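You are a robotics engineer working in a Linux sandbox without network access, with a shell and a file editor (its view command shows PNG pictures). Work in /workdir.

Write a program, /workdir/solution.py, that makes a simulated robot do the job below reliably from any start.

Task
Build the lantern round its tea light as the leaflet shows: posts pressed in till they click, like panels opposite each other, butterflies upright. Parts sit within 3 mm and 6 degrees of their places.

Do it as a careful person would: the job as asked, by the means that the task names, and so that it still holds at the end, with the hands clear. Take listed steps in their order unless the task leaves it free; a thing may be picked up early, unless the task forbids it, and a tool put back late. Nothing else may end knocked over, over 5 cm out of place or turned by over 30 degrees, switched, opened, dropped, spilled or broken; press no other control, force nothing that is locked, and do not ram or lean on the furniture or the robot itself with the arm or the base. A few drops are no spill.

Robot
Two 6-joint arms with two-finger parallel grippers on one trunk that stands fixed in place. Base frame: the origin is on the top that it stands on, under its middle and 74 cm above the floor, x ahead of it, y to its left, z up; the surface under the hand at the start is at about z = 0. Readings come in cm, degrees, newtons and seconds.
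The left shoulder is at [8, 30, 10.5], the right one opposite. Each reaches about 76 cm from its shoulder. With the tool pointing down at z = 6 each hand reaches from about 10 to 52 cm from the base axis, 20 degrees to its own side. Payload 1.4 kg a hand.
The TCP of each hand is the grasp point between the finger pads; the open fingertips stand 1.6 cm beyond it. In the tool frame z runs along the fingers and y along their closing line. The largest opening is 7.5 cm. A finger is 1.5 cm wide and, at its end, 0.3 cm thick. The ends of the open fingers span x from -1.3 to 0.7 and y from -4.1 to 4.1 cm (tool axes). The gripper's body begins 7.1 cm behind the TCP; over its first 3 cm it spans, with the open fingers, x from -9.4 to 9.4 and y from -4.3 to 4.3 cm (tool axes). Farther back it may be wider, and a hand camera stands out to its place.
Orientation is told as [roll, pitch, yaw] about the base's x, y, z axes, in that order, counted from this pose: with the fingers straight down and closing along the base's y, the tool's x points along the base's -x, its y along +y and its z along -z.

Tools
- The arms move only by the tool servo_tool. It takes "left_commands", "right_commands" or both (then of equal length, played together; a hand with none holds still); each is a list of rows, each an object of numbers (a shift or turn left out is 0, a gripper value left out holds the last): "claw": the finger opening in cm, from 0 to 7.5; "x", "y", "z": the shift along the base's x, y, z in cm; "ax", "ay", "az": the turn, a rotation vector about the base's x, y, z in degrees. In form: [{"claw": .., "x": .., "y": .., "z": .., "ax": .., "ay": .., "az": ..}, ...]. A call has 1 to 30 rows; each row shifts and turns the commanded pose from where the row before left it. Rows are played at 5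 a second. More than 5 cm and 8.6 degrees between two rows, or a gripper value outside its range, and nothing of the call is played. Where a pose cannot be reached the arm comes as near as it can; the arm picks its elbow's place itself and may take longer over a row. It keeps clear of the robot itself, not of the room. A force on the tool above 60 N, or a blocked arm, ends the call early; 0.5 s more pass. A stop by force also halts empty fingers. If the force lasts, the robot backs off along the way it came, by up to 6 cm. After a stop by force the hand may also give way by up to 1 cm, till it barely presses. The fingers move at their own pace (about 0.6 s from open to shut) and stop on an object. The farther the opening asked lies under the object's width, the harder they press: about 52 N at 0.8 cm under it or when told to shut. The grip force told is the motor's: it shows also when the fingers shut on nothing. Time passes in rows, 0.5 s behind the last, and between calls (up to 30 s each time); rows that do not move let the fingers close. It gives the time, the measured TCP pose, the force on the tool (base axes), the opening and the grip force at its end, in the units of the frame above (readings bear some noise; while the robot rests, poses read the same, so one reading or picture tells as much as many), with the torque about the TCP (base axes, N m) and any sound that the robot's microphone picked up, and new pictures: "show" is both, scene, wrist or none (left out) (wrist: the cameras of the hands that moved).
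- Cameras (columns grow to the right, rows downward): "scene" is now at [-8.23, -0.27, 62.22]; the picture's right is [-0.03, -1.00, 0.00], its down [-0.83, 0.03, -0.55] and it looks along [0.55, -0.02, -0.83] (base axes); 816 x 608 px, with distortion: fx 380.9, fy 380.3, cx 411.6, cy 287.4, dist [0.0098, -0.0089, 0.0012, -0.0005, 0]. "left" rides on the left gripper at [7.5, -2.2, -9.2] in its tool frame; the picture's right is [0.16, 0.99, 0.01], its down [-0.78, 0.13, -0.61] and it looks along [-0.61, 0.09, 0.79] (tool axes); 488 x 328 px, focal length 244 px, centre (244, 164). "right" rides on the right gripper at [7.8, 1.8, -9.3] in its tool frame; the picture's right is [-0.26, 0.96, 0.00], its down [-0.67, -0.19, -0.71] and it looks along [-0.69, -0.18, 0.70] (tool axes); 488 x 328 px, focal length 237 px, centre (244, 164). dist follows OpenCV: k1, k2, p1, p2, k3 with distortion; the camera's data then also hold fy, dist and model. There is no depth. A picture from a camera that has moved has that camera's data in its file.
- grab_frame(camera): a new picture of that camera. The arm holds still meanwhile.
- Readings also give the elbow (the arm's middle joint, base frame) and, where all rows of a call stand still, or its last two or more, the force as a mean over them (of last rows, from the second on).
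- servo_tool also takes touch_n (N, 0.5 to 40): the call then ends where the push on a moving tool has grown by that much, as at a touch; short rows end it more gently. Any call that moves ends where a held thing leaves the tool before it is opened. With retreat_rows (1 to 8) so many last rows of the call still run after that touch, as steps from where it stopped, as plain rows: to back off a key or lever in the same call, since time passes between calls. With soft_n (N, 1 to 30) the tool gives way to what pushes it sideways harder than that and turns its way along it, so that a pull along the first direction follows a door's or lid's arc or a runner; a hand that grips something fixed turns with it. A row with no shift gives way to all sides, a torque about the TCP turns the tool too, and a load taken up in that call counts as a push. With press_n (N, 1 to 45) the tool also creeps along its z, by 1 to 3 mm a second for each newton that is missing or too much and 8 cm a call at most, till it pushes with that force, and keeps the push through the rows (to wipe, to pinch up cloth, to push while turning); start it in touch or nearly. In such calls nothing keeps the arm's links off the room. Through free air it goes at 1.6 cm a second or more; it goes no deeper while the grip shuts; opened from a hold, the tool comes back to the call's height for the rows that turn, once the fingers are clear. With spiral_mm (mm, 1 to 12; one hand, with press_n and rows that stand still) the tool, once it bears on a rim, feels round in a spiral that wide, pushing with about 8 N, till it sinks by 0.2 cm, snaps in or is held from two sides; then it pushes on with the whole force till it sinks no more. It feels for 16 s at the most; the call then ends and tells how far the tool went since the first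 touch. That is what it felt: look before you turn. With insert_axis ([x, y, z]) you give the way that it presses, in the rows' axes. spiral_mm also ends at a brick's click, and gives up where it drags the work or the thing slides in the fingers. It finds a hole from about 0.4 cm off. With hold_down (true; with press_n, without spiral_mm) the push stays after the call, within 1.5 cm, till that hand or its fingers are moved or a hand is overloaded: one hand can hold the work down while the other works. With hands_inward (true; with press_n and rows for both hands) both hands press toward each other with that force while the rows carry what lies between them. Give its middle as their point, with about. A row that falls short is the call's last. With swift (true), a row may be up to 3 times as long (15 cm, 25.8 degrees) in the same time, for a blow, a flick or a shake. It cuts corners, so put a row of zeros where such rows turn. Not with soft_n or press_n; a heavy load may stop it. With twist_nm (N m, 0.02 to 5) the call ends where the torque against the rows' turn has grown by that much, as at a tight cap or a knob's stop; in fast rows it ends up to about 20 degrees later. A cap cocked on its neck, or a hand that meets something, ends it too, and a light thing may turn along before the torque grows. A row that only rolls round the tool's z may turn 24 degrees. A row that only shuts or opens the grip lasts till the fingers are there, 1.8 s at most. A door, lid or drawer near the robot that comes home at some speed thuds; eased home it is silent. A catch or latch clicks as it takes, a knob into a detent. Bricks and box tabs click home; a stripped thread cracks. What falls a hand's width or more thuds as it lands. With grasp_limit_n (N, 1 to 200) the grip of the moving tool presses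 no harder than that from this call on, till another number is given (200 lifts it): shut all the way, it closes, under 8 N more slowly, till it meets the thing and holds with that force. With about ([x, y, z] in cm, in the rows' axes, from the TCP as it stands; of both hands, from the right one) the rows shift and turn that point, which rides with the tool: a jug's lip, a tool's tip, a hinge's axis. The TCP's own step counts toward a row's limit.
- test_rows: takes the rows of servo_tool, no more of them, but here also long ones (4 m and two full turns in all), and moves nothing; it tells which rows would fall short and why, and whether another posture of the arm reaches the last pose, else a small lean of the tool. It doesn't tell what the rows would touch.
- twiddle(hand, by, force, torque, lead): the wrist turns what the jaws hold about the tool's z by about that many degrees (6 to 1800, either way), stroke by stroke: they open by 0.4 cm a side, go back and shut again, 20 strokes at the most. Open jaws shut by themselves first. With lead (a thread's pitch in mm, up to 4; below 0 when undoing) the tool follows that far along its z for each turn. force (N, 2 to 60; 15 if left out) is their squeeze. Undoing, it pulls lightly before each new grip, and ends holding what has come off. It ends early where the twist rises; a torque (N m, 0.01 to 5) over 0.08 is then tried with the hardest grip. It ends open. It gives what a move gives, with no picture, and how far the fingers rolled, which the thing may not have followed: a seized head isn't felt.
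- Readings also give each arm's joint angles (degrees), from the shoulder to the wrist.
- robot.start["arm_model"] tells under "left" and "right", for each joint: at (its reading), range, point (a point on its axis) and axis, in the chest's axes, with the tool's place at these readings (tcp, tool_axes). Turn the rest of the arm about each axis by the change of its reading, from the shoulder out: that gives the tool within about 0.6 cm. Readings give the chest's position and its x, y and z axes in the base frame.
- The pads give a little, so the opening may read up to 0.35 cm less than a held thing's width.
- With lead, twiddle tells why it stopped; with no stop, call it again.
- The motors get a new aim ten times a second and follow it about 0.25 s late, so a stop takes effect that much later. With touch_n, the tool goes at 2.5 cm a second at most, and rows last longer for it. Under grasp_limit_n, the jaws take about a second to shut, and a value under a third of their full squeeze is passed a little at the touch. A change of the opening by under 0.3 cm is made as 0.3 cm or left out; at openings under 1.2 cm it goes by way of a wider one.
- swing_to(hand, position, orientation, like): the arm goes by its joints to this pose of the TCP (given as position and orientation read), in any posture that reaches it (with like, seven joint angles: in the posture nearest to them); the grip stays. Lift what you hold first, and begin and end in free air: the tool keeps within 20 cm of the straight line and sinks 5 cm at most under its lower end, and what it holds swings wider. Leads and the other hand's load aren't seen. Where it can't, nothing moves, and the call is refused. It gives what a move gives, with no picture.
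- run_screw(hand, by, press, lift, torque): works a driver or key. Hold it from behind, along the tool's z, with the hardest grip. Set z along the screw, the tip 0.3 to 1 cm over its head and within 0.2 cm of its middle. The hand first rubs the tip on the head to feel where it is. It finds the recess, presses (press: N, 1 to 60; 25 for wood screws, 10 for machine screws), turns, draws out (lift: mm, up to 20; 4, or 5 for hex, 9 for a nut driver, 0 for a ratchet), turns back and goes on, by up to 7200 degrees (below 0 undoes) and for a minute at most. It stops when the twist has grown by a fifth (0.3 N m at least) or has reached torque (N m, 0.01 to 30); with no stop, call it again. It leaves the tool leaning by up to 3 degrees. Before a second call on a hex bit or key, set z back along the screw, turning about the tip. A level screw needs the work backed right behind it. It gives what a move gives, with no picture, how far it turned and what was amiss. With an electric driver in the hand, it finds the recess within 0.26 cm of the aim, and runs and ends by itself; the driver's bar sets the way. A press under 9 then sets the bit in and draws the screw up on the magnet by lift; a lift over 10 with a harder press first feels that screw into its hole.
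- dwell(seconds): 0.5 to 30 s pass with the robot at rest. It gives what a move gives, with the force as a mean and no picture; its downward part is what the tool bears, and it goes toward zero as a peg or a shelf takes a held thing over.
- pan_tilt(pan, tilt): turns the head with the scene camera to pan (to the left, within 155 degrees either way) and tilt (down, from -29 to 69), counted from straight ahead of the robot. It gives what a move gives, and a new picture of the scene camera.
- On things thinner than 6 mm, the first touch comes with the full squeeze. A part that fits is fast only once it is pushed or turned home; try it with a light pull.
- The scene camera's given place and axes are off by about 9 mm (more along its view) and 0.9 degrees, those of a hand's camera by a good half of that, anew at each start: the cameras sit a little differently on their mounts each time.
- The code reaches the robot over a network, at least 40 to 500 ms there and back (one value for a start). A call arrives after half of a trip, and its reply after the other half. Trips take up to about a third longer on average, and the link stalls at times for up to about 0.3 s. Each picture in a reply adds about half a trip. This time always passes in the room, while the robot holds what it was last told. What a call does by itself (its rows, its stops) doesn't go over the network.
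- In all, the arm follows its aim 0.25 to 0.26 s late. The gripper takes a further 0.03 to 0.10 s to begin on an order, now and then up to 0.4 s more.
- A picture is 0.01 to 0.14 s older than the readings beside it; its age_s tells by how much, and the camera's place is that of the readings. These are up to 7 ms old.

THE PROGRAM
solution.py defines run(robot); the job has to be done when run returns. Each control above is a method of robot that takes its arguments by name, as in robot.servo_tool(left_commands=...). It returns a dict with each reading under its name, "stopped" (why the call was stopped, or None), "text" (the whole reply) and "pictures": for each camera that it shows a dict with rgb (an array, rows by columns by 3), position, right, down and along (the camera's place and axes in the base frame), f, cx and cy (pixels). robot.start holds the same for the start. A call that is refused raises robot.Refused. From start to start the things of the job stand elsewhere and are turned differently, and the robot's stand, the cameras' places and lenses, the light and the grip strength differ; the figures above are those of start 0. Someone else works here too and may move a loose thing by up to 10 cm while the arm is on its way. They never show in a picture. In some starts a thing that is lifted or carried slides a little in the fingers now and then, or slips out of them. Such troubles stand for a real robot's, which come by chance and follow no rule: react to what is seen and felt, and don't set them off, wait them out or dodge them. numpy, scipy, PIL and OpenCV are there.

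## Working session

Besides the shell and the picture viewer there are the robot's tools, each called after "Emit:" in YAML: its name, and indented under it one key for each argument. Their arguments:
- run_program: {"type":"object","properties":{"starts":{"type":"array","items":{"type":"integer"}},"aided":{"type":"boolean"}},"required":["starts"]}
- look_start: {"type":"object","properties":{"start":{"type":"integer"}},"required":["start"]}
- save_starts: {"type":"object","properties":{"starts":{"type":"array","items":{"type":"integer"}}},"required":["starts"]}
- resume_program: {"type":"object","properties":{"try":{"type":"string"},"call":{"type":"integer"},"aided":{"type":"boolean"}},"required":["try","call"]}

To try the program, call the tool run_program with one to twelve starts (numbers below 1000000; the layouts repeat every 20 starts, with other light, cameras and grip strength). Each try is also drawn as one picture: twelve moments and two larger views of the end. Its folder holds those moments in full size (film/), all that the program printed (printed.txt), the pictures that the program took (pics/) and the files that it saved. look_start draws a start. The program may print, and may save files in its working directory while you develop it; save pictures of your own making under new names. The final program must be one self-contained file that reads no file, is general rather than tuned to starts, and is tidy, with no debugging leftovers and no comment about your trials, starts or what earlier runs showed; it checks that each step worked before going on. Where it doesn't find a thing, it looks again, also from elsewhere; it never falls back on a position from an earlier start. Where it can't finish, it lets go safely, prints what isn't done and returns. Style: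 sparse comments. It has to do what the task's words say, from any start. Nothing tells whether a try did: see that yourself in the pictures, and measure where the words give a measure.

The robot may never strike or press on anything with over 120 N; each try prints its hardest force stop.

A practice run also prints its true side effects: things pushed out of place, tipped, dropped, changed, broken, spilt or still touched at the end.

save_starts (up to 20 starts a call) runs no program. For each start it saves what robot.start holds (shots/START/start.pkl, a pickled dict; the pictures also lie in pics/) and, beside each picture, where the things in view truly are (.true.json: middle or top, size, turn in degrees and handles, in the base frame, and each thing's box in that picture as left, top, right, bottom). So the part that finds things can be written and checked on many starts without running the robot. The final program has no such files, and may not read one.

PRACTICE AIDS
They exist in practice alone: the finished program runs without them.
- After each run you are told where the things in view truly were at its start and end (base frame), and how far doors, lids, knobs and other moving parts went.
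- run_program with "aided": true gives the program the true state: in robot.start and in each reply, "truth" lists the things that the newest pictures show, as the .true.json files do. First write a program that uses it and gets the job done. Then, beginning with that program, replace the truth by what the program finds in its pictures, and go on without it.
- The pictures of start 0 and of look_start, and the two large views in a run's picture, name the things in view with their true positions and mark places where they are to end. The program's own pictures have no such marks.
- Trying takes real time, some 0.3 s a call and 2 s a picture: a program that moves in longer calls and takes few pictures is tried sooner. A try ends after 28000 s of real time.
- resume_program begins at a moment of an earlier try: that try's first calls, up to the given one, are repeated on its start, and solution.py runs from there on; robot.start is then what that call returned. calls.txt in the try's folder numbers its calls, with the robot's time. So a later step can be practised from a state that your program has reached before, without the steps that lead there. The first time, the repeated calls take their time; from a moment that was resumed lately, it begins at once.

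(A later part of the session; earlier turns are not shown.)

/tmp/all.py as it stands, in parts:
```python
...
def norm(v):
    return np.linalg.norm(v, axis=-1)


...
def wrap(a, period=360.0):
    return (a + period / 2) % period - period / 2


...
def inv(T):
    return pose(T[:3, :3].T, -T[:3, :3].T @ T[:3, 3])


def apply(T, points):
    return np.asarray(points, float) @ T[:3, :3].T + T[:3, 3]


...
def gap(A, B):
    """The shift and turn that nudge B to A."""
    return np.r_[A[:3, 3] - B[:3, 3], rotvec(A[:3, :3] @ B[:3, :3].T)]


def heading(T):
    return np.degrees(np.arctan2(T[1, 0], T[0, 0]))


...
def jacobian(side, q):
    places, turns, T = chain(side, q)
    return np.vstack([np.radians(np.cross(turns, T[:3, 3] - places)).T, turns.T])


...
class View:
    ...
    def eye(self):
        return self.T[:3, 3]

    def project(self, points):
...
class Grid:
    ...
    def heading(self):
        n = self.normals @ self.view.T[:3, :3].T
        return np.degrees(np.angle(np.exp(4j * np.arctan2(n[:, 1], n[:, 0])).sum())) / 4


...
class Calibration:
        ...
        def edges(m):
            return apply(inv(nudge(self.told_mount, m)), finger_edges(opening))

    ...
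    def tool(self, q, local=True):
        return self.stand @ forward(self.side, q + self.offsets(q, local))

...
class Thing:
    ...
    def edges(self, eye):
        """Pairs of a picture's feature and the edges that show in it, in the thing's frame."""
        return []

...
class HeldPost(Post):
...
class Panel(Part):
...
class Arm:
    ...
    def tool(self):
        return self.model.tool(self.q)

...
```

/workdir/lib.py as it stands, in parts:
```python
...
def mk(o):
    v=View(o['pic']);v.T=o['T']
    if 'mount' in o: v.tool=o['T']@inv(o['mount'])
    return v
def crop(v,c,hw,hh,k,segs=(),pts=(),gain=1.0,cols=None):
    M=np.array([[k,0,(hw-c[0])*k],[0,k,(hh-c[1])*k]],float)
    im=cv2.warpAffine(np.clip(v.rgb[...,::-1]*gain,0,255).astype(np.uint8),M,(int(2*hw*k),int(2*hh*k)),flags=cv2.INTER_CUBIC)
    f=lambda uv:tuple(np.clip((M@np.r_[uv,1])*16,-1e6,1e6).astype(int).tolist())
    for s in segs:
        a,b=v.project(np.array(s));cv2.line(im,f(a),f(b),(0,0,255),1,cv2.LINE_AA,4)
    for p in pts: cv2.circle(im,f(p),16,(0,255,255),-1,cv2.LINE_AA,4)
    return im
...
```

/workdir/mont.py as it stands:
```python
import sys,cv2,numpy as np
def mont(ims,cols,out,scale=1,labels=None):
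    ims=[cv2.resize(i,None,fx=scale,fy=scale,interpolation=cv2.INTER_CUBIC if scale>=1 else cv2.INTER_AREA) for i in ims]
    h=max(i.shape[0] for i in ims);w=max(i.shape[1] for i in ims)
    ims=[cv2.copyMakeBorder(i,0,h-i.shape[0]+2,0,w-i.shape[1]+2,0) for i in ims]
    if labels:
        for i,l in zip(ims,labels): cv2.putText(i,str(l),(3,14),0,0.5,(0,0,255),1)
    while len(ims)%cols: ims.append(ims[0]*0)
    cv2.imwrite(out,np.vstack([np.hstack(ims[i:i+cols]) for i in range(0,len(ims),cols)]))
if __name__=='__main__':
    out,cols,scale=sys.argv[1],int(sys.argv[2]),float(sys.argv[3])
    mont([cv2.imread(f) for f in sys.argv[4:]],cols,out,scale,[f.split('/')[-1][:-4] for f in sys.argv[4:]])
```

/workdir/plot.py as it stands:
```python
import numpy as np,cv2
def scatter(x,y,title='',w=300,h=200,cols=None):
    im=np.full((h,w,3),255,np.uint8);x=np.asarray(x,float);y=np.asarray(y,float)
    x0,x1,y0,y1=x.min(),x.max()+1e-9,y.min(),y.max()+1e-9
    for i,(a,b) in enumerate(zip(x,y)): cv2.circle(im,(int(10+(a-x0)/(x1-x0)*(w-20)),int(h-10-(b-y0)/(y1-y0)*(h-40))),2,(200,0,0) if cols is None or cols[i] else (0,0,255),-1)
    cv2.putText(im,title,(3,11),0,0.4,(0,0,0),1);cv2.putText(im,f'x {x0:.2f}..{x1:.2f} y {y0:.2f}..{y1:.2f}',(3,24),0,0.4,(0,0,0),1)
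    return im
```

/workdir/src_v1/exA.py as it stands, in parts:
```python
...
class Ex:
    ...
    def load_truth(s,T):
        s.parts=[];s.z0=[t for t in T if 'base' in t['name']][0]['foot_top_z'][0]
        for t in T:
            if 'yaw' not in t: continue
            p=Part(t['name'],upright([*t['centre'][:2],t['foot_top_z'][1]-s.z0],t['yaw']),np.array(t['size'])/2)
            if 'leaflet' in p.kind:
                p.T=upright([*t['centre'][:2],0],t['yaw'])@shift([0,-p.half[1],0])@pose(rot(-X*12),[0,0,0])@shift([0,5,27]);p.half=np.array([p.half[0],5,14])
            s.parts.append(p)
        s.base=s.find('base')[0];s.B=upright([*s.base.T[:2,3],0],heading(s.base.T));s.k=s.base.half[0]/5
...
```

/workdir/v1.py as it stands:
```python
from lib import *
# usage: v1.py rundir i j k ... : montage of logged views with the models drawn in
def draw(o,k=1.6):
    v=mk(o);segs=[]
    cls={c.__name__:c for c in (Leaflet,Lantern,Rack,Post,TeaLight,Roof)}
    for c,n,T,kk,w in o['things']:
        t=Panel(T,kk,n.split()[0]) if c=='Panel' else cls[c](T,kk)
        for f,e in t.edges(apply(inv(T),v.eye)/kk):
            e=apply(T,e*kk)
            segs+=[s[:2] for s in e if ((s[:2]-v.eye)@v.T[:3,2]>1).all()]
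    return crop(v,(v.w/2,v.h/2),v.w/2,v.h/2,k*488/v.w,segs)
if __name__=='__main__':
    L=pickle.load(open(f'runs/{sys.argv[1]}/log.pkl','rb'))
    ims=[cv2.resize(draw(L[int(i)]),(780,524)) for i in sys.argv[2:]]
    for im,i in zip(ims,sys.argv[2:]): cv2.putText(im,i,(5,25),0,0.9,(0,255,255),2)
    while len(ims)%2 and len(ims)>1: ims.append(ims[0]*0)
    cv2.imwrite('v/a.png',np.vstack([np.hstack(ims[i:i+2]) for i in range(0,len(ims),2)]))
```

View /workdir/runs/013_start4/film.png

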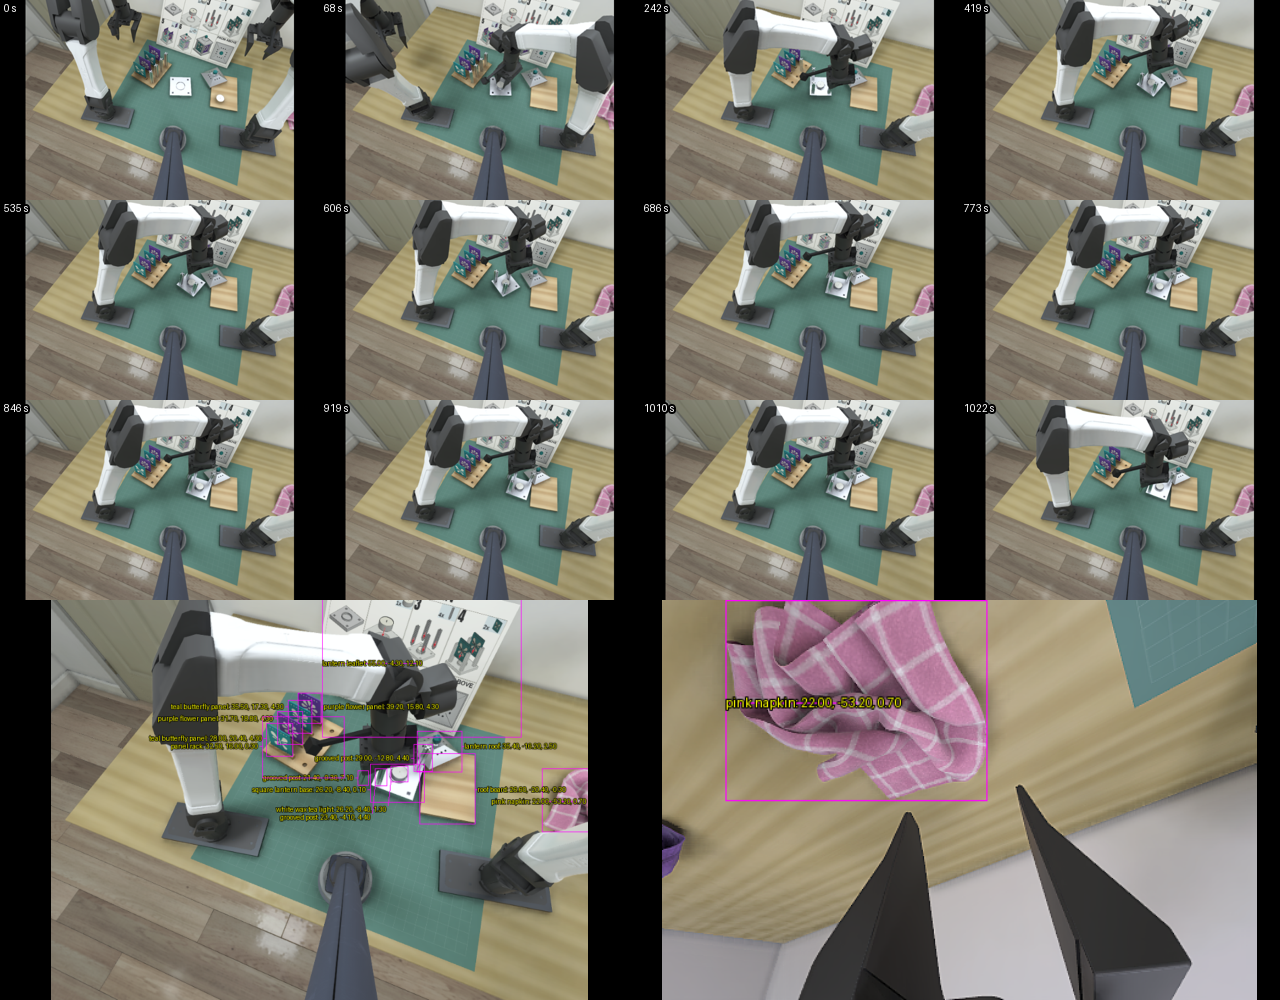

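```bash
cd /workdir && grep -n 'DONE' runs/013_start4/out.txt; awk '/DONE post/{n++} n>=3' runs/013_start4/out.txt | cut -c1-130 | head -40; echo; awk '/DONE post/{n++} n>=3' runs/013_start0/out.txt | cut -c1-130 | head -24; tail -22 runs/013_start2/out.txt | cut -c1-130 | head -9
```

```text
44:DONE tea light 73.9
81:DONE post 150.5
111:DONE post 205.0
147:DONE post 285.5
DONE post 285.5
view 48 left True 289.6
spot post 0.85 0.9 28 [-0.   -0.01 -0.    0.    0.    0.04]
PLAN post 1.57 left [-0.37  0.   -2.58] 15.0
view 49 left True 293.1
spot post 0.7 0.86 37 [-0.01 -0.    0.    0.   -0.   -0.18]
view 50 left True 298.1
at [-0.03 -0.    0.06 -0.19 -0.3  -0.04]
view 51 left True 310.0
track True 0.76 105 [ 0.02 -0.05  0.   -0.09]
gauge 0.86 18 [-0.01 -0.01 -0.   -0.24 -0.35 -0.07]
view 52 left True 334.8
track True 0.13 35 [-1.55 -1.52  0.   -0.13]
view 53 scene True 
track True 0.13 17 [ 0.75  0.11  0.   -0.06]
view 54 left True 356.9
track True 0.15 43 [-0.72 -0.25  0.    6.57]
view 55 scene True 
track True 0.18 26 [ 2.11  2.2   0.   -7.91]
view 56 left True 377.5
track True 0.13 37 [-0.57 -0.2   0.    6.64]
view 57 scene True 
track True 0.12 18 [1.1  1.9  0.   1.61]
view 58 left True 398.4
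track True 0.15 47 [ 0.82 -0.63  0.    6.07]
view 59 scene True 
track True 0.12 16 [ 0.13 -0.83  0.    8.45]
view 60 left True 419.2
track True 0.16 45 [-0.11 -0.24  0.    8.62]
view 61 scene True 
track True 0.13 18 [-0.03 -0.87  0.    8.63]
HOVER [ 2.18  2.21  3.39 -0.22  8.91  2.24]
view 62 left True 423.9
track True 0.12 37 [ 0.65 -0.65  0.    6.66]
view 63 scene True 
track True 0.14 19 [-0.14 -0.75  0.    8.42]
DIP post 0 [ 1.37  1.9  -0.24 -2.34 13.66  2.34] [ 0.6 -0.9  2.4]
view 64 left True 447.0
track True 0.17 50 [ 0.18 -1.18  0.    7.93]
view 65 scene True 

DONE post 243.7
view 41 left True 247.9
spot post 0.75 0.89 42 [ 0.02  0.01 -0.    0.   -0.    0.05]
PLAN post 1.32 left [-0.37  0.   -2.58] 15.0
view 42 left True 252.9
spot post 0.44 0.74 39 [-0.01 -0.01  0.   -0.   -0.    0.81]
view 43 left True 257.9
at [ 0.05 -0.   -0.05  0.2  -0.16 -0.  ]
view 44 left True 267.8
track True 0.6 90 [ 0.03 -0.02  0.    0.49]
gauge 0.65 15 [ 0.   -0.02 -0.06 -0.3   0.23  0.04]
view 45 left True 292.3
track True 0.79 223 [ 0.21 -0.14 -0.   -2.51]
view 46 left True 313.6
track True 0.83 220 [ 0.01  0.01  0.   -0.13]
view 47 left True 334.7
track True 0.84 240 [-0.01  0.01 -0.   -0.15]
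view 48 left True 355.8
track True 0.84 244 [ 0.01  0.    0.   -0.02]
view 49 left True 376.9
track True 0.83 244 [ 0.    0.    0.   -0.01]
HOVER [ 2.01  1.28  9.48 -2.43 -2.25 -0.62]
view 50 left True 381.5
track True 0.83 234 [-0.  0.  0.  0.]
spot post 0.69 0.89 42 [-0.01 -0.02 -0.   -0.   -0.    0.04]
spot post 0.81 0.87 26 [ 0.   -0.01 -0.    0.    0.    0.6 ]
PLAN post 1.85 left [-0.37  0.   -2.58] 15.0
view 95 left True 973.2
spot post 0.36 0.47 22 [-0.35 -0.35  0.    0.   -0.   43.33]
Traceback (most recent call last):
  File "solution.py", line 1650, in run
    try: _run(robot)
         ~~~~^^^^^^^
```

```bash
cd /workdir && python3 v1.py 013_start0 44 45 && cp v/a.png v/b.png && python3 v1.py 013_start4 51 52 && python3 -c "
import cv2,numpy as np
cv2.imwrite('v/a.png',np.vstack([cv2.imread('v/b.png'),cv2.imread('v/a.png')]))"
```

```text
(no output)
```

View /workdir/v/a.png

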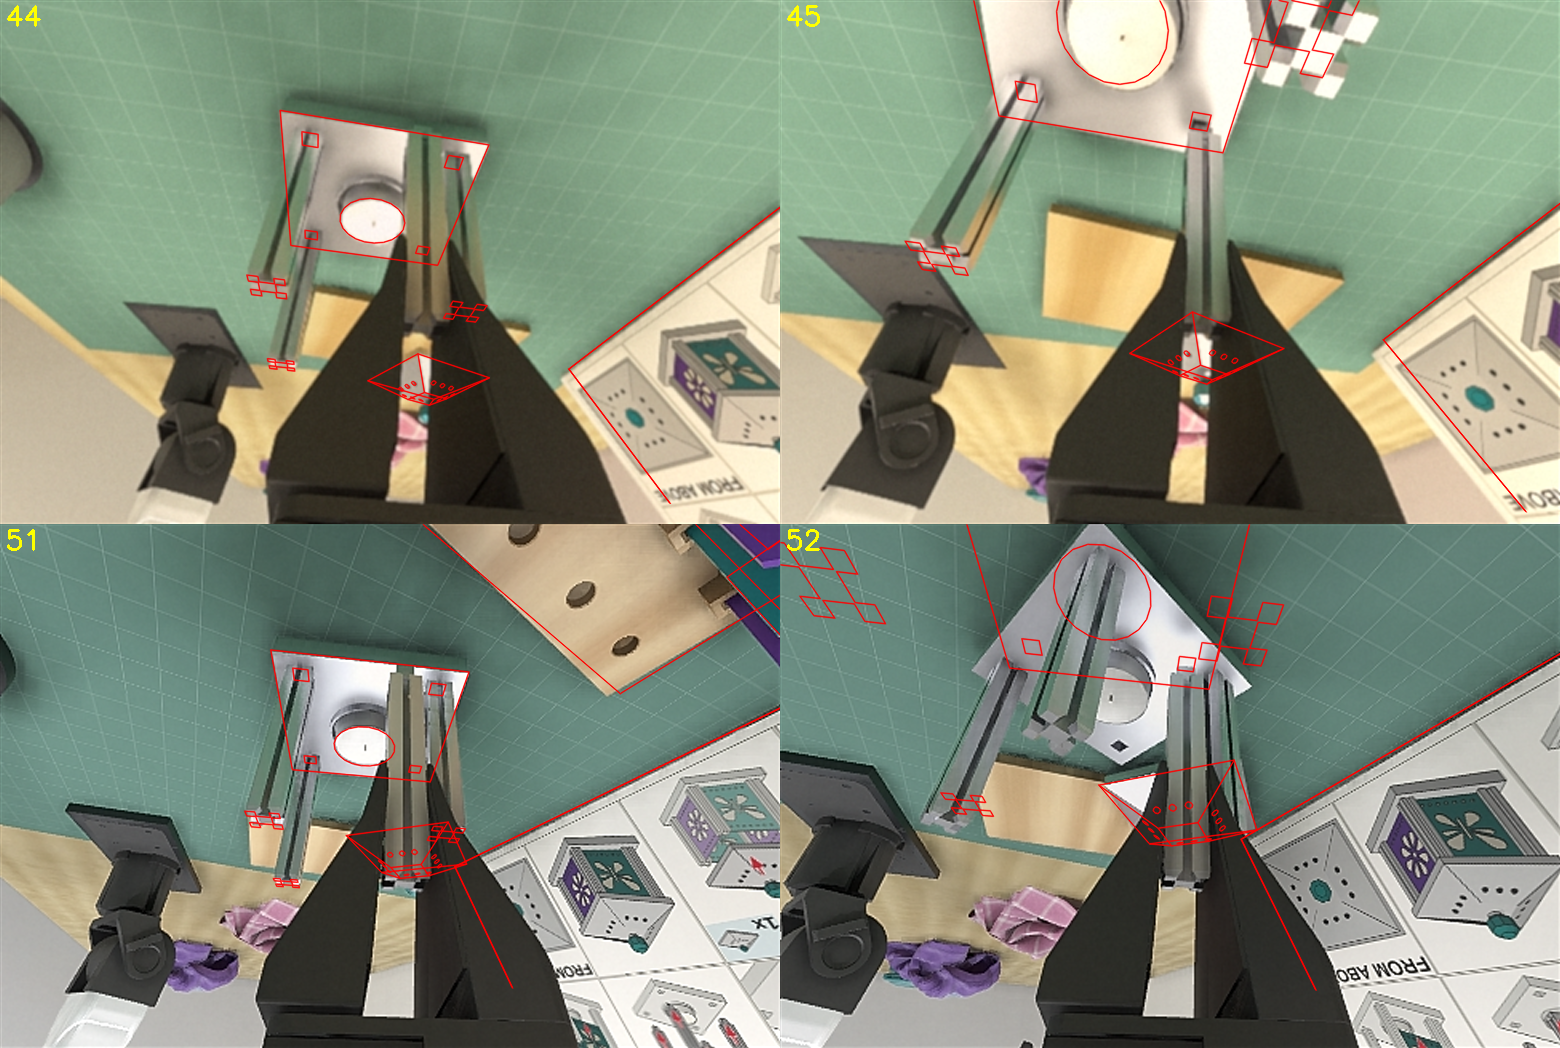

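```bash
cd /workdir && grep -B2 -E '^gauge' runs/013_start0/out.txt | grep -E '^view' | awk '{printf "%s ",$2}'; echo; cat > v2.py <<'E'
from lib import *
# usage: v2.py run:i ... zoom on held part
ims=[]
for a in sys.argv[1:]:
    r,i=a.split(':');o=pickle.load(open(f'runs/{r}/log.pkl','rb'))[int(i)];v=mk(o)
    c=v.project(apply(v.tool,[0,0,0.5]));im=crop(v,c,32,100,4,gain=1.3);cv2.putText(im,i,(5,25),0,0.9,(0,255,255),2);ims.append(im)
    if o.get('truth'):
        for t in o['truth']:
            if t['name'].endswith('post') and t['centre'][2]>5.6: print(a,t['centre'],t.get('foot_top_z'),(v.tool@o['hold'])[:3,3])
cv2.imwrite('v/a.png',np.hstack(ims))
E
python3 v2.py 013_start0:44 013_start0:45 013_start0:63 013_start0:82 013_start4:51 013_start4:52
```

```text
12 23 30 37 44 63 82 101 118 119 120 121 126 127 128 129 130 131 132 133 134 135 140 141 142 143 144 145 146 147 148 149 150 151 156 157 158 165 167 169 171 173 175 177 179 181 183 185 
013_start0:44 [26.5, 3.3, 7.5] [2.7, 12.2] [25.21  4.89 13.27]
013_start0:45 [28.0, -7.0, 6.2] [1.4, 10.9] [26.71 -5.36 11.92]
013_start0:63 [26.4, 2.8, 7.5] [2.7, 12.3] [25.11  4.44 13.21]
013_start0:82 [26.8, 2.7, 7.9] [3.1, 12.7] [25.46  4.53 13.15]
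013_start4:51 [25.9, 7.0, 7.7] [2.9, 12.5] [26.94  9.07 13.3 ]
013_start4:52 [29.4, -2.1, 6.9] [2.1, 11.7] [30.7   0.11 12.54]
```

View /workdir/v/a.png

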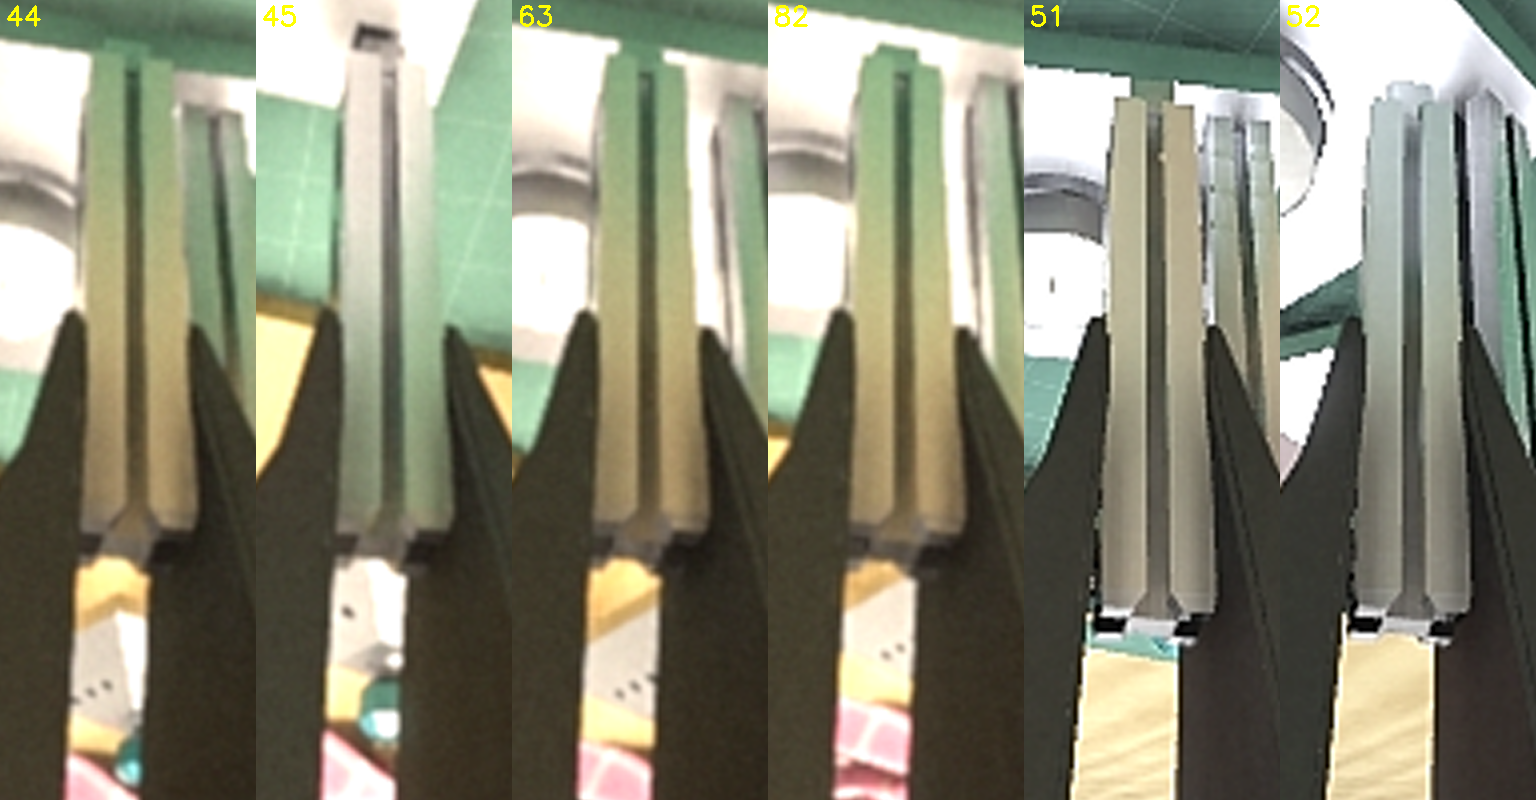

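```bash
cd /workdir && cat > a1.py <<'E'
from lib import *
# per view: estimated held-part top (rel. lantern) minus truth (rel. true base)
L=pickle.load(open(f'runs/{sys.argv[1]}/log.pkl','rb'));off=None
for i,o in enumerate(L):
    if not o.get('truth'): continue
    v=mk(o) if 0 else None
    tool=o['T']@inv(o['mount']);lan=[t for t in o['things'] if t[0]=='Lantern'][0][2]
    b=[t for t in o['truth'] if t['name'].endswith('base')]
    if b and off is None: off=np.r_[lan[:2,3]-b[0]['centre'][:2],-b[0]['foot_top_z'][0]]
    if not int(sys.argv[2])<=i<=int(sys.argv[3]): continue
    s=f'{i} {o["hand"][0]} op {o["open"]:.1f} '
    if b: s+=f"base {b[0]['centre'][:2]} {b[0]['yaw']} err {(lan[:2,3]-off[:2]-b[0]['centre'][:2])} {wrap(heading(lan)-b[0]['yaw'],90):.1f} "
    if o['hold'] is not None:
        P=(tool@o['hold'])[:3,3]-off
        t=min((t for t in o['truth'] if 'foot_top_z' in t),key=lambda t:norm(np.r_[t['centre'][:2],t['foot_top_z'][1]]-P))
        s+=f"{t['name'][-6:]} z {np.array(t['foot_top_z'])+off[2]} err {P-np.r_[t['centre'][:2],t['foot_top_z'][1]]} hold {o['hold'][:3,3]} {np.degrees(np.arcsin(o['hold'][0,2])):.1f}"
    print(s)
E
python3 a1.py 013_start0 126 135;python3 a1.py 013_start0 140 151; python3 a1.py 013_start0 165 185; awk '/PLAN roof/{n++} n>=1' runs/013_start0/out.txt | grep -E '^(track|view)' | cut -c1-100 | head -30
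```

```text
126 l op 0.1 base [25.0, -2.8] -100.0 err [-0.06  0.01] -0.2  panel z [10.4 18.6] err [-0.05  0.05  0.48] hold [-1.03 -0.   -1.61] -21.7
127 l op 0.1 base [25.0, -2.8] -100.0 err [-0.09 -0.06] -0.1  panel z [ 9.8 18.1] err [-0.02  0.12  0.36] hold [-1.   -0.   -1.54] -21.6
128 l op 0.1 base [25.0, -2.8] -100.0 err [-0.05 -0.03] -0.1  panel z [ 9.5 17.9] err [-0.06  0.15  0.28] hold [-1.04  0.01 -1.52] -22.1
129 l op 0.1 base [25.0, -2.8] -100.0 err [-0.08 -0.05] -0.1  panel z [ 9.3 17.8] err [-0.08  0.1   0.29] hold [-1.04  0.02 -1.52] -22.0
130 l op 0.1 base [25.0, -2.8] -100.0 err [-0.06 -0.03] -0.1  panel z [ 9.7 18.2] err [-0.1   0.15  0.21] hold [-1.06  0.02 -1.51] -22.3
131 l op 0.1 base [25.0, -2.8] -100.0 err [-0.08 -0.04] -0.1  panel z [ 9.8 18.2] err [-0.04 -0.02  0.31] hold [-1.05  0.02 -1.51] -22.1
132 l op 0.1 base [25.0, -2.8] -100.0 err [-0.08 -0.04] -0.2  panel z [ 9.8 18.2] err [ 0.   -0.04  0.32] hold [-1.07  0.03 -1.52] -22.2
133 l op 0.1 base [25.0, -2.8] -100.0 err [-0.07 -0.04] -0.1  panel z [ 9.8 18.1] err [ 0.02 -0.07  0.41] hold [-1.08  0.03 -1.52] -22.3
134 l op 0.1 base [25.0, -2.8] -100.0 err [-0.08 -0.05] -0.1  panel z [ 9.9 18.3] err [ 0.01 -0.07  0.3 ] hold [-1.09  0.03 -1.5 ] -22.5
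135 l op 0.1 base [25.0, -2.8] -100.0 err [-0.06 -0.05] -0.1  panel z [ 8.8 17. ] err [ 0.09 -0.19  0.37] hold [-1.08  0.03 -1.51] -22.4
140 l op 0.1 base [25.0, -2.8] -100.0 err [-0.11 -0.06] -0.3  panel z [ 9.7 18.1] err [ 0.02 -0.05  1.11] hold [-0.9 -0.  -1.6] -16.0
141 l op 0.1 base [25.0, -2.8] -100.0 err [-0.02  0.  ] -0.1  panel z [10.3 18.6] err [ 0.01 -0.07 -0.11] hold [-0.46  0.01 -0.44] -14.0
142 l op 0.1 base [25.0, -2.8] -100.0 err [-0.02  0.  ] -0.2  panel z [10.4 18.6] err [ 0.03 -0.13 -0.04] hold [-0.45  0.01 -0.42] -14.0
143 l op 0.1 base [25.0, -2.8] -100.0 err [-0.02 -0.01] -0.2  panel z [10.3 18.7] err [ 0.05 -0.13 -0.14] hold [-0.46  0.01 -0.42] -13.8
144 l op 0.1 base [25.0, -2.8] -100.0 err [-0.02 -0.  ] -0.2  panel z [10.4 18.6] err [ 0.03 -0.16 -0.06] hold [-0.46  0.01 -0.4 ] -14.0
145 l op 0.1 base [25.0, -2.8] -100.0 err [-0.02 -0.  ] -0.2  panel z [10.4 18.7] err [-0.01 -0.17 -0.16] hold [-0.48  0.02 -0.39] -14.0
146 l op 0.1 base [25.0, -2.8] -100.0 err [-0.02 -0.  ] -0.2  panel z [ 9.7 18.1] err [ 0.03 -0.22 -0.16] hold [-0.47  0.02 -0.38] -14.1
147 l op 0.1 base [25.0, -2.8] -100.0 err [-0.03  0.01] -0.2  panel z [10.5 18.8] err [ 0.09 -0.18 -0.09] hold [-0.46  0.03 -0.39] -13.9
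148 l op 0.1 base [25.0, -2.8] -100.0 err [-0.02 -0.  ] -0.2  panel z [10.  18.3] err [ 0.02 -0.07  0.5 ] hold [-0.49  0.02 -0.38] -13.9
149 l op 0.1 base [25.0, -2.8] -100.0 err [-0.03  0.  ] -0.1  panel z [10.1 18.3] err [0.02 0.06 0.08] hold [-0.2  -0.02  0.04] -12.5
150 l op 0.1 base [25.0, -2.8] -100.0 err [-0.03  0.  ] -0.1  panel z [10.2 18.5] err [ 0.05  0.02 -0.01] hold [-0.19 -0.01  0.06] -12.6
151 l op 0.1 base [25.0, -2.8] -100.0 err [-0.03  0.  ] -0.2  panel z [ 9.1 17.5] err [ 0.07 -0.14 -0.03] hold [-0.2  -0.02  0.08] -12.7
166 r op 1.9 base [25.0, -2.8] -100.0 err [-0.   -0.07] -0.5 n roof z [10.3 15.8] err [ 0.03 -0.03 -0.1 ] hold [-0.37 -0.01 -0.25] -10.2
168 r op 1.8 base [25.0, -2.8] -100.0 err [-0.01 -0.07] -0.4 n roof z [10.3 15.8] err [ 0.04 -0.05 -0.11] hold [-0.37 -0.01 -0.25] -10.2
170 r op 1.8 base [25.0, -2.8] -100.0 err [-0.   -0.07] -0.5 n roof z [10.3 15.8] err [ 0.02  0.03 -0.1 ] hold [-0.37 -0.01 -0.25] -10.2
172 r op 1.8 base [25.0, -2.8] -100.0 err [-0.01 -0.07] -0.5 n roof z [10.3 15.8] err [ 0.05  0.   -0.11] hold [-0.37 -0.01 -0.25] -10.2
174 r op 1.8 base [25.0, -2.8] -100.0 err [-0.01 -0.07] -0.4 n roof z [10.3 15.8] err [ 0.06  0.   -0.1 ] hold [-0.37 -0.01 -0.25] -10.2
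176 r op 1.8 base [25.0, -2.8] -100.0 err [-0.01 -0.07] -0.4 n roof z [ 9.8 15.3] err [ 0.02 -0.03 -0.03] hold [-0.37 -0.01 -0.25] -10.3
178 r op 1.8 base [25.0, -2.8] -100.0 err [-0.   -0.07] -0.5 n roof z [10.2 15.7] err [ 0.05 -0.05 -0.11] hold [-0.35 -0.01 -0.25] -8.7
180 r op 1.8 base [25.0, -2.8] -100.0 err [-0.   -0.07] -0.5 n roof z [10.3 15.8] err [ 0.06  0.03 -0.11] hold [-0.35 -0.01 -0.25] -8.7
182 r op 1.8 base [25.0, -2.8] -100.0 err [-0.01 -0.07] -0.5 n roof z [10.3 15.7] err [-0.02 -0.01 -0.02] hold [-0.35 -0.01 -0.25] -8.7
184 r op 1.8 base [25.0, -2.8] -100.0 err [-0.01 -0.07] -0.4 n roof z [ 9.3 15. ] err [ 0.04  0.   -0.2 ] hold [-0.35 -0.01 -0.25] -8.7
view 162 right True 2012.1
view 163 right True 2015.4
view 164 right True 2030.1
track True 0.0 0 [ 0.  0.  0. -0.]
view 165 scene True 
track True 0.84 43 [-0.02 -0.08  0.   -0.13]
view 166 right True 2036.5
track True 0.05 1 [ 1.77  2.03 -0.    2.37]
view 167 scene True 
track True 0.88 43 [-0.01  0.    0.    0.04]
view 168 right True 2041.8
track True 0.21 6 [ 1.76  2.01 -0.   -3.81]
view 169 scene True 
track True 0.85 41 [ 0.01 -0.    0.   -0.05]
view 170 right True 2045.7
track True 0.09 1 [ 1.43  1.79 -0.   -8.06]
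view 171 scene True 
track True 0.86 43 [-0.01  0.   -0.   -0.  ]
view 172 right True 2049.6
track True 0.23 7 [ 1.72  2.04 -0.   -3.91]
view 173 scene True 
track True 0.85 46 [0.   0.01 0.   0.11]
view 174 right True 2052.1
track True 0.0 0 [ 0.  0. -0. -0.]
view 175 scene True 
track True 0.86 43 [-0.   -0.01 -0.   -0.08]
view 176 right True 2056.8
track True 0.0 0 [ 0.  0. -0. -0.]
view 177 scene True 
track True 0.84 41 [ 0.   -0.    0.   -0.03]
```

```bash
cd /workdir && grep -E '^(DONE|DIP|gauge|PLAN|HOVER)' runs/013_start2/out.txt | cut -c1-110; python3 v1.py 013_start2 94 95
```

```text
PLAN tea light 2.1 right [-0.08  0.    0.72] 3.0
gauge 0.86 54 [ 0.01  0.01  0.07  0.1  -0.69  0.  ]
HOVER [ 0.27 -0.13  2.    2.4   4.53 -4.2 ]
DIP tea light 0 [-1.33  0.04 -4.3   3.33 15.09 -4.13] [-1.3 -2.   0.3]
DONE tea light 78.0
PLAN post 1.16 left [-0.37  0.   -2.58] 15.0
gauge 0.64 14 [-0.49  0.   -0.25  0.11 -4.7  -0.  ]
gauge 0.88 22 [ 0.    0.   -0.02  0.13 -0.2   0.01]
HOVER [ 0.41 -1.73  2.24 -2.85  2.62 -2.54]
DIP post 0 [-0.3  -1.76 -0.48 -3.05  7.96 -2.49] [-0.5  0.8  2.4]
HOVER [ 0.91 -0.06  3.02  0.77  9.83 -1.63]
DIP post 1 [ 0.38 -0.06 -5.22  0.65 21.37 -1.74] [-0.2  1.5 -0.8]
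DONE post 248.0
PLAN post 1.52 left [-0.37  0.   -2.58] 15.0
gauge 0.8 20 [-0.1   0.01 -0.08  0.29 -2.03 -0.01]
HOVER [ 0.64  0.23  2.18  4.52  0.39 -9.41]
DIP post 0 [-0.41  0.39 -1.67  5.82  7.45 -9.32] [0.4 0.  1.5]
HOVER [-1.31  0.5   2.86  7.   15.51  2.14]
DIP post 1 [-2.53  0.65 -1.56  8.49 23.09  2.  ] [-0.5  0.8  2.6]
HOVER [ 0.06 -0.58  3.21 -1.37  5.42  2.65]
DIP post 2 [-1.2  -0.38 -1.68  0.28 14.23  2.69] [-0.6  0.9  1.6]
gauge 0.84 21 [ 0.   -0.01  0.   -0.15 -0.05  0.05]
HOVER [ 1.4   0.29  3.26  0.93  4.72 -0.9 ]
DIP post 3 [ 0.11  0.51 -1.75  2.35 13.89 -0.98] [-0.4  0.   1.2]
HOVER [ 0.63 -0.68  2.83 -0.16 15.33 -4.17]
DIP post 4 [-0.62 -0.5  -1.77  1.26 23.12 -4.01] [ 0.2 -0.7  1.3]
HOVER [ 0.65  0.57  2.95 -0.04 -0.73  3.7 ]
DIP post 5 [-0.67  0.82 -1.66  1.29  7.71  3.29] [ 0.6 -0.6  2.2]
gauge 0.8 20 [-0.01 -0.    0.01 -0.   -0.02  0.01]
HOVER [ 1.71 -0.62  2.44 -1.4   3.11  1.27]
DIP post 6 [ 0.59 -0.41 -1.69 -0.08 10.21  0.73] [ 0.6 -0.1  0.9]
HOVER [-0.55 -0.88  2.89  2.97 14.45  2.28]
DIP post 7 [-1.65 -0.59 -1.62  3.98 22.67  2.04] [ 0.6 -0.6  1.9]
HOVER [ 1.25  1.01  2.79 -0.47  1.23 -1.71]
DIP post 8 [ 0.03  1.23 -1.65  0.9   8.68 -2.38] [0.1 1.9 0.6]
gauge 0.8 20 [-0.   -0.    0.01 -0.    0.    0.02]
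HOVER [ 0.93 -1.88  3.02 -0.32  2.49  2.4 ]
DIP post 9 [-0.18 -1.67 -1.38  0.91 10.    2.29] [ 0.1 -0.6  2. ]
HOVER [-0.74  0.23  2.75  8.17 11.25 -1.92]
DIP post 10 [-1.93  0.49 -1.48  9.46 18.74 -2.79] [ 1.1 -1.2  3.3]
HOVER [ 2.19 -0.19  1.91 -2.2   0.64 -1.22]
DIP post 11 [ 1.86  0.21 -8.07  2.44 13.38 -0.44] [ 0.5  0.4 -0.3]
DONE post 964.2
PLAN post 1.85 left [-0.37  0.   -2.58] 15.0
```

View /workdir/v/a.png

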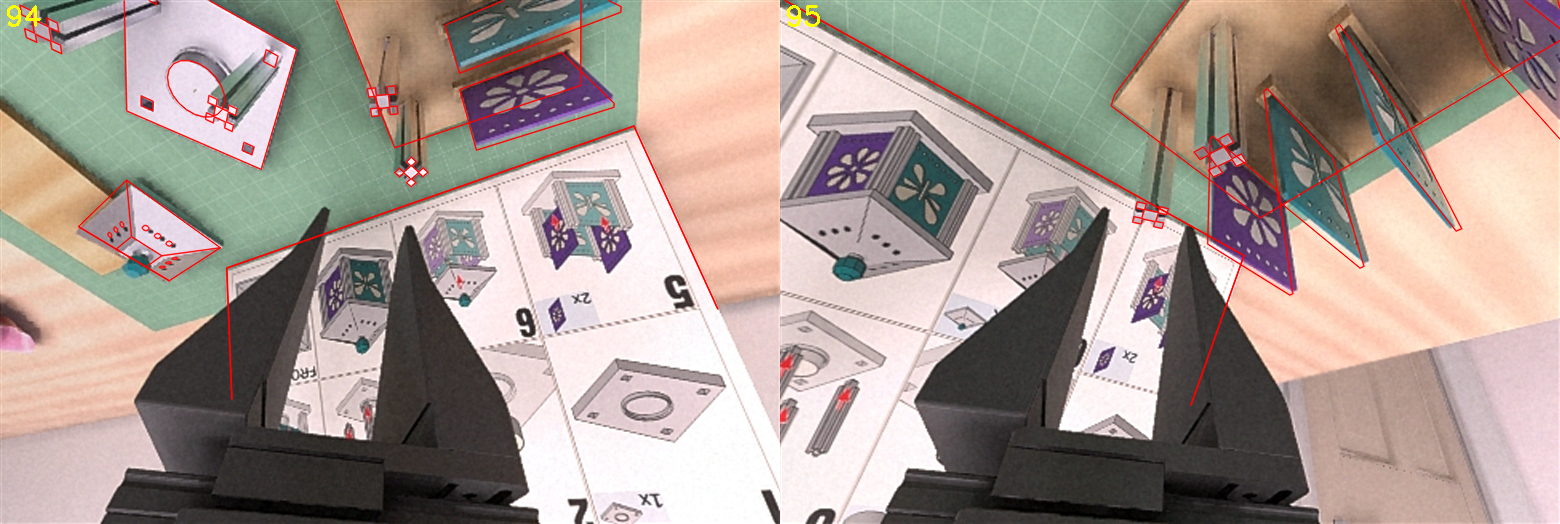

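```bash
cd /workdir && cat > v2.py <<'E'
from lib import *
# usage: v2.py kind run:i ... zoom on held part with the hold of the next view
ims=[]
for a in sys.argv[1:]:
    n,r,i=a.split(':');L=pickle.load(open(f'runs/{r}/log.pkl','rb'));o=L[int(i)];v=mk(o);k=[t for t in o['things'] if t[0]=='Lantern'][0][3]
    T=v.tool@L[int(i)+1]['hold'];m=HeldPost(T,k) if n=='post' else Panel(T,k,n)
    segs=[s[:2] for f,e in m.edges(apply(inv(T),v.eye)/k) for s in apply(T,e*k)]
    pts=np.vstack([v.project(np.linspace(*s,5 if n=='post' else 14)) for s in segs])
    c=v.project(apply(v.tool,[0,0,0.5]));im=crop(v,c,32,100,4,pts=pts,gain=1.3) if n=='post' else crop(v,c-[0,30],45,140.7,2.845,pts=pts,gain=1.3);cv2.putText(im,i,(5,25),0,0.9,(0,255,255),2);ims.append(im[:800])
cv2.imwrite('v/a.png',np.hstack(ims))
E
grep -B2 -E '^gauge' runs/013_start2/out.txt | grep -E '^view' | awk '{printf "%s ",$2}'; echo;python3 a1.py 013_start2 40 42; python3 v2.py post:013_start2:23 post:013_start2:40 post:013_start2:42 teal:013_start0:131 purple:013_start0:145 purple:013_start0:150
```

```text
12 23 24 38 51 63 80 
40 l op 1.2 base [28.0, -1.0] 39.0 err [-0.01  0.  ] 0.4 d post z [ 1.8 11.2] err [-0.02  0.01 -0.21] hold [-0.92  0.01 -2.33] -13.0
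41 l op 1.2 base [28.0, -1.0] 39.0 err [-0.01  0.01] 0.4 d post z [ 1.4 10.8] err [-0.01 -0.1  -0.19] hold [-0.92  0.01 -2.33] -13.0
42 l op 1.2 base [28.0, -1.0] 39.0 err [-0.01  0.01] 0.4 d post z [ 1.8 11.2] err [ 0.06 -0.07 -0.2 ] hold [-0.92  0.01 -2.33] -13.0
```

View /workdir/v/a.png

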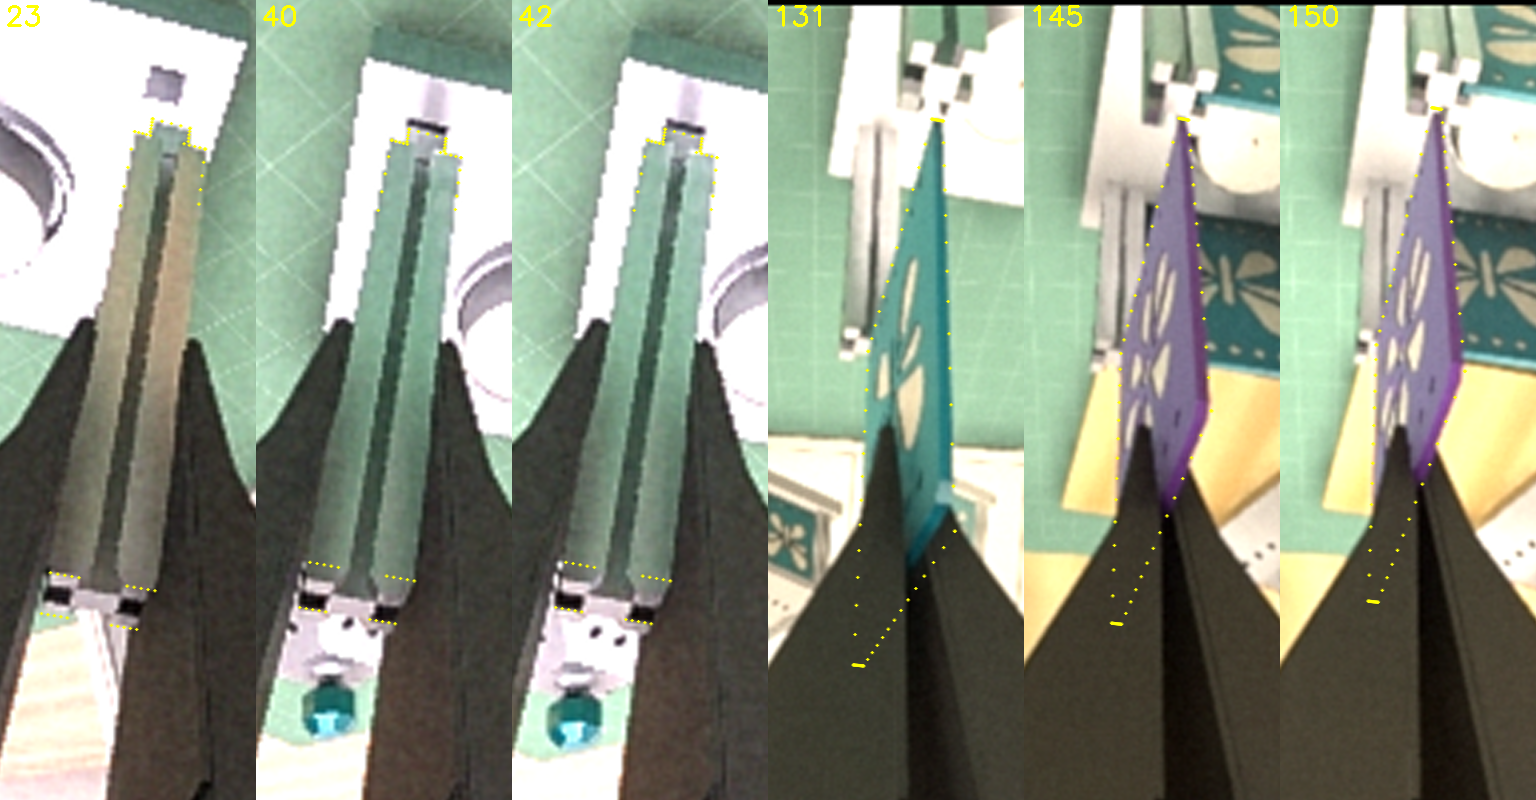

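```bash
cd /workdir; cat > a2.py <<'E'
from lib import *
L=pickle.load(open(f'runs/013_start0/log.pkl','rb'))
for i in range(164,186,2):
    o=L[i];tool=o['T']@inv(o['mount']);lan=[t for t in o['things'] if t[0]=='Lantern'][0][2]
    t=[t for t in o['truth'] if t['name']=='lantern roof'][0]
    print(i,t['centre'],t['yaw'],gap(inv(lan)@tool@o['hold'],np.eye(4)),o['q'])
P=[p for r in ('013_start0','013_start2','013_start4') for p in pickle.load(open(f'runs/{r}/push.pkl','rb'))]
for side,aim,q,F,M,f in P[:12]:
    J=jacobian(side,q);tau=np.degrees(J[:3].T@F)/100+J[3:].T@M
    print(f,F,aim-q,tau)
A=np.array([p[1]-p[2] for p in P]);B=np.array([np.degrees(jacobian(p[0],p[2])[:3].T@p[3])/100+jacobian(p[0],p[2])[3:].T@p[4] for p in P])
for j in range(6): print(j,np.polyfit(np.radians(A[:,j]),-B[:,j],1),np.corrcoef(A[:,j],B[:,j])[0,1])
E
python3 a2.py; grep -h -A1 '^push' runs/013_start[04]/out.txt | grep -E '^push' | cut -c1-100 | head -24
```

```text
164 [25.3, -2.9, 13.6] -11.0 [ 0.35 -0.02 16.23 -0.41 -0.11 89.4 ] [ 55.26  14.99  78.79  77.95  85.94 -27.83]
166 [25.1, -2.9, 13.0] -11.0 [ 0.14 -0.03 15.7  -0.23  0.39 89.9 ] [ 56.01  13.91  81.37  75.88  86.61 -27.43]
168 [24.7, -2.6, 13.0] -10.0 [-0.29  0.17 15.69  0.1   0.49 90.59] [ 56.43  13.88  81.42  75.83  86.24 -27.51]
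170 [25.3, -3.1, 13.0] -11.0 [ 0.36 -0.14 15.7  -0.54  0.19 89.31] [ 55.76  13.87  81.45  75.77  86.96 -27.19]
172 [24.6, -2.6, 13.0] -10.0 [-0.38  0.21 15.69  0.02  0.44 90.86] [ 56.57  13.86  81.45  75.82  86.23 -27.57]
174 [25.3, -3.1, 13.0] -11.0 [ 0.4  -0.16 15.7  -0.23  0.31 89.32] [ 55.32  13.85  81.46  75.81  86.46 -27.52]
176 [25.4, -3.0, 12.6] -11.0 [ 0.45 -0.08 15.27 -0.75  1.55 89.37] [ 55.21  15.16  80.84  76.37  86.45 -27.52]
178 [24.9, -2.7, 12.9] -11.0 [-0.07  0.11 15.59  0.11  0.7  90.05] [ 56.37  15.55  79.56  77.56  86.97 -26.69]
180 [25.0, -2.9, 13.0] -11.0 [ 0.06  0.01 15.69 -0.48  0.27 89.8 ] [ 56.48  15.29  79.69  77.51  87.56 -26.58]
182 [25.0, -2.8, 13.0] -11.0 [-0.03  0.06 15.68 -0.2   0.32 90.04] [ 56.47  15.35  79.6   77.6   87.22 -26.79]
184 [25.0, -2.7, 12.1] -11.0 [ 0.02  0.18 14.8  -0.93  2.02 89.98] [ 56.44  17.09  79.48  77.67  87.19 -26.81]
6 [ 0.44 -0.62  2.98] [-0.02  1.31  1.08  0.01  0.07 -0.07] [-0.08 -0.93 -1.   -0.23  0.    0.03]
12 [-1.26  1.38 10.38] [-0.15  2.45  1.98  0.35  0.07 -0.22] [ 0.18 -3.46 -2.58 -0.08 -0.05  0.01]
6 [ 0.33 -0.64  3.83] [-0.08  1.37  1.25 -0.2   0.06 -0.08] [ 0.05 -1.3  -1.16 -0.18 -0.02 -0.02]
12 [-1.28  0.81  7.96] [-0.03  2.63  2.21 -0.17  0.02 -0.01] [ 0.28 -3.17 -2.16 -0.22  0.   -0.11]
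6 [ 0.35 -0.83  4.69] [-0.09  1.31  1.37  0.07  0.14 -0.12] [-0.02 -1.76 -1.55 -0.35 -0.04 -0.01]
12 [-1.47  1.78  8.12] [-0.18  2.61  2.44  0.6   0.29 -0.15] [ 0.37 -3.24 -1.94  0.04  0.03 -0.07]
6 [ 1.44 -3.91 10.56] [-0.08  1.97  1.96  0.49  0.4  -0.09] [ 0.22 -4.01 -3.72 -1.03 -0.1   0.01]
6 [ 0.22 -0.49  1.52] [ 0.04  1.22  0.98  0.32 -0.03 -0.02] [ 0.04 -0.54 -0.59 -0.19 -0.04  0.02]
12 [ 1.02 -0.7   9.38] [-0.05  2.5   1.92  0.86  0.05 -0.13] [-0.16 -3.15 -2.92 -0.54  0.01  0.04]
18 [-0.26  0.02 12.84] [ 0.01  3.74  2.98  1.17  0.09 -0.1 ] [ 0.08 -4.27 -3.47 -0.29 -0.11  0.02]
24 [-0.21  0.37 19.11] [ 0.03  4.99  3.98  1.5   0.21 -0.1 ] [-0.05 -6.27 -5.05 -0.31 -0.05  0.05]
30 [ 0.25 -0.24 24.08] [ 0.    6.13  4.64  1.78  0.4  -0.07] [-0.04 -7.88 -6.54 -0.55 -0.08  0.04]
0 [55.22 -0.01] -0.3425951839664523
1 [78.12 -0.42] -0.9907763535874469
2 [77.42 -0.06] -0.9769292091414951
3 [-0.34  0.25] 0.018062098330643286
4 [0.89 0.06] -0.05107398407654455
5 [13.74  0.01] -0.363215519680898
push 6 [ 0.44 -0.62  2.98] [19.98  3.42  7.57] []
push 12 [-1.26  1.38 10.38] [19.96  3.47  7.43] ['heard: snap']
push 6 [ 0.33 -0.64  3.83] [27.2   2.64  7.39] []
push 12 [-1.28  0.81  7.96] [27.14  2.73  7.22] ['heard: snap']
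push 6 [ 0.35 -0.83  4.69] [19.26 -3.9   7.61] []
push 12 [-1.47  1.78  8.12] [19.24 -3.9   7.44] ['heard: snap']
push 6 [ 1.44 -3.91 10.56] [26.67 -4.96  8.38] ['heard: snap']
push 6 [0.11 0.18 3.96] [22.4   5.64  7.69] []
push 12 [-0.12  0.06  8.71] [22.4   5.66  7.62] []
push 18 [-0.24  0.34 15.44] [22.38  5.71  7.56] []
push 24 [ 0.37 -0.42 22.39] [22.37  5.78  7.45] []
push 30 [ 0.13  0.06 24.32] [22.25  5.93  7.06] []
push 36 [-0.96  1.23 30.45] [22.17  6.06  6.9 ] ['heard: snap']
push 6 [ 0.59 -0.92  5.03] [29.51  7.05  7.61] []
push 12 [ 0.49 -0.41  9.65] [29.49  7.07  7.56] []
push 18 [ 0.18 -0.5  15.61] [29.46  7.11  7.48] []
push 24 [-0.19  0.24 21.28] [29.46  7.12  7.42] []
push 30 [-0.58 -0.16 24.48] [29.33  7.29  6.93] []
push 36 [-2.26  1.22 29.43] [29.28  7.37  6.79] ['heard: snap']
push 6 [ 0.01 -0.83  6.55] [23.74 -1.5   7.59] []
push 12 [-0.18 -0.57  9.43] [23.72 -1.46  7.53] []
push 18 [ 0.12 -0.97 15.89] [23.73 -1.44  7.44] []
push 24 [-0.23 -0.69 21.95] [23.67 -1.33  7.3 ] []
push 30 [-0.79  0.56 25.56] [23.62 -1.21  6.82] []
```

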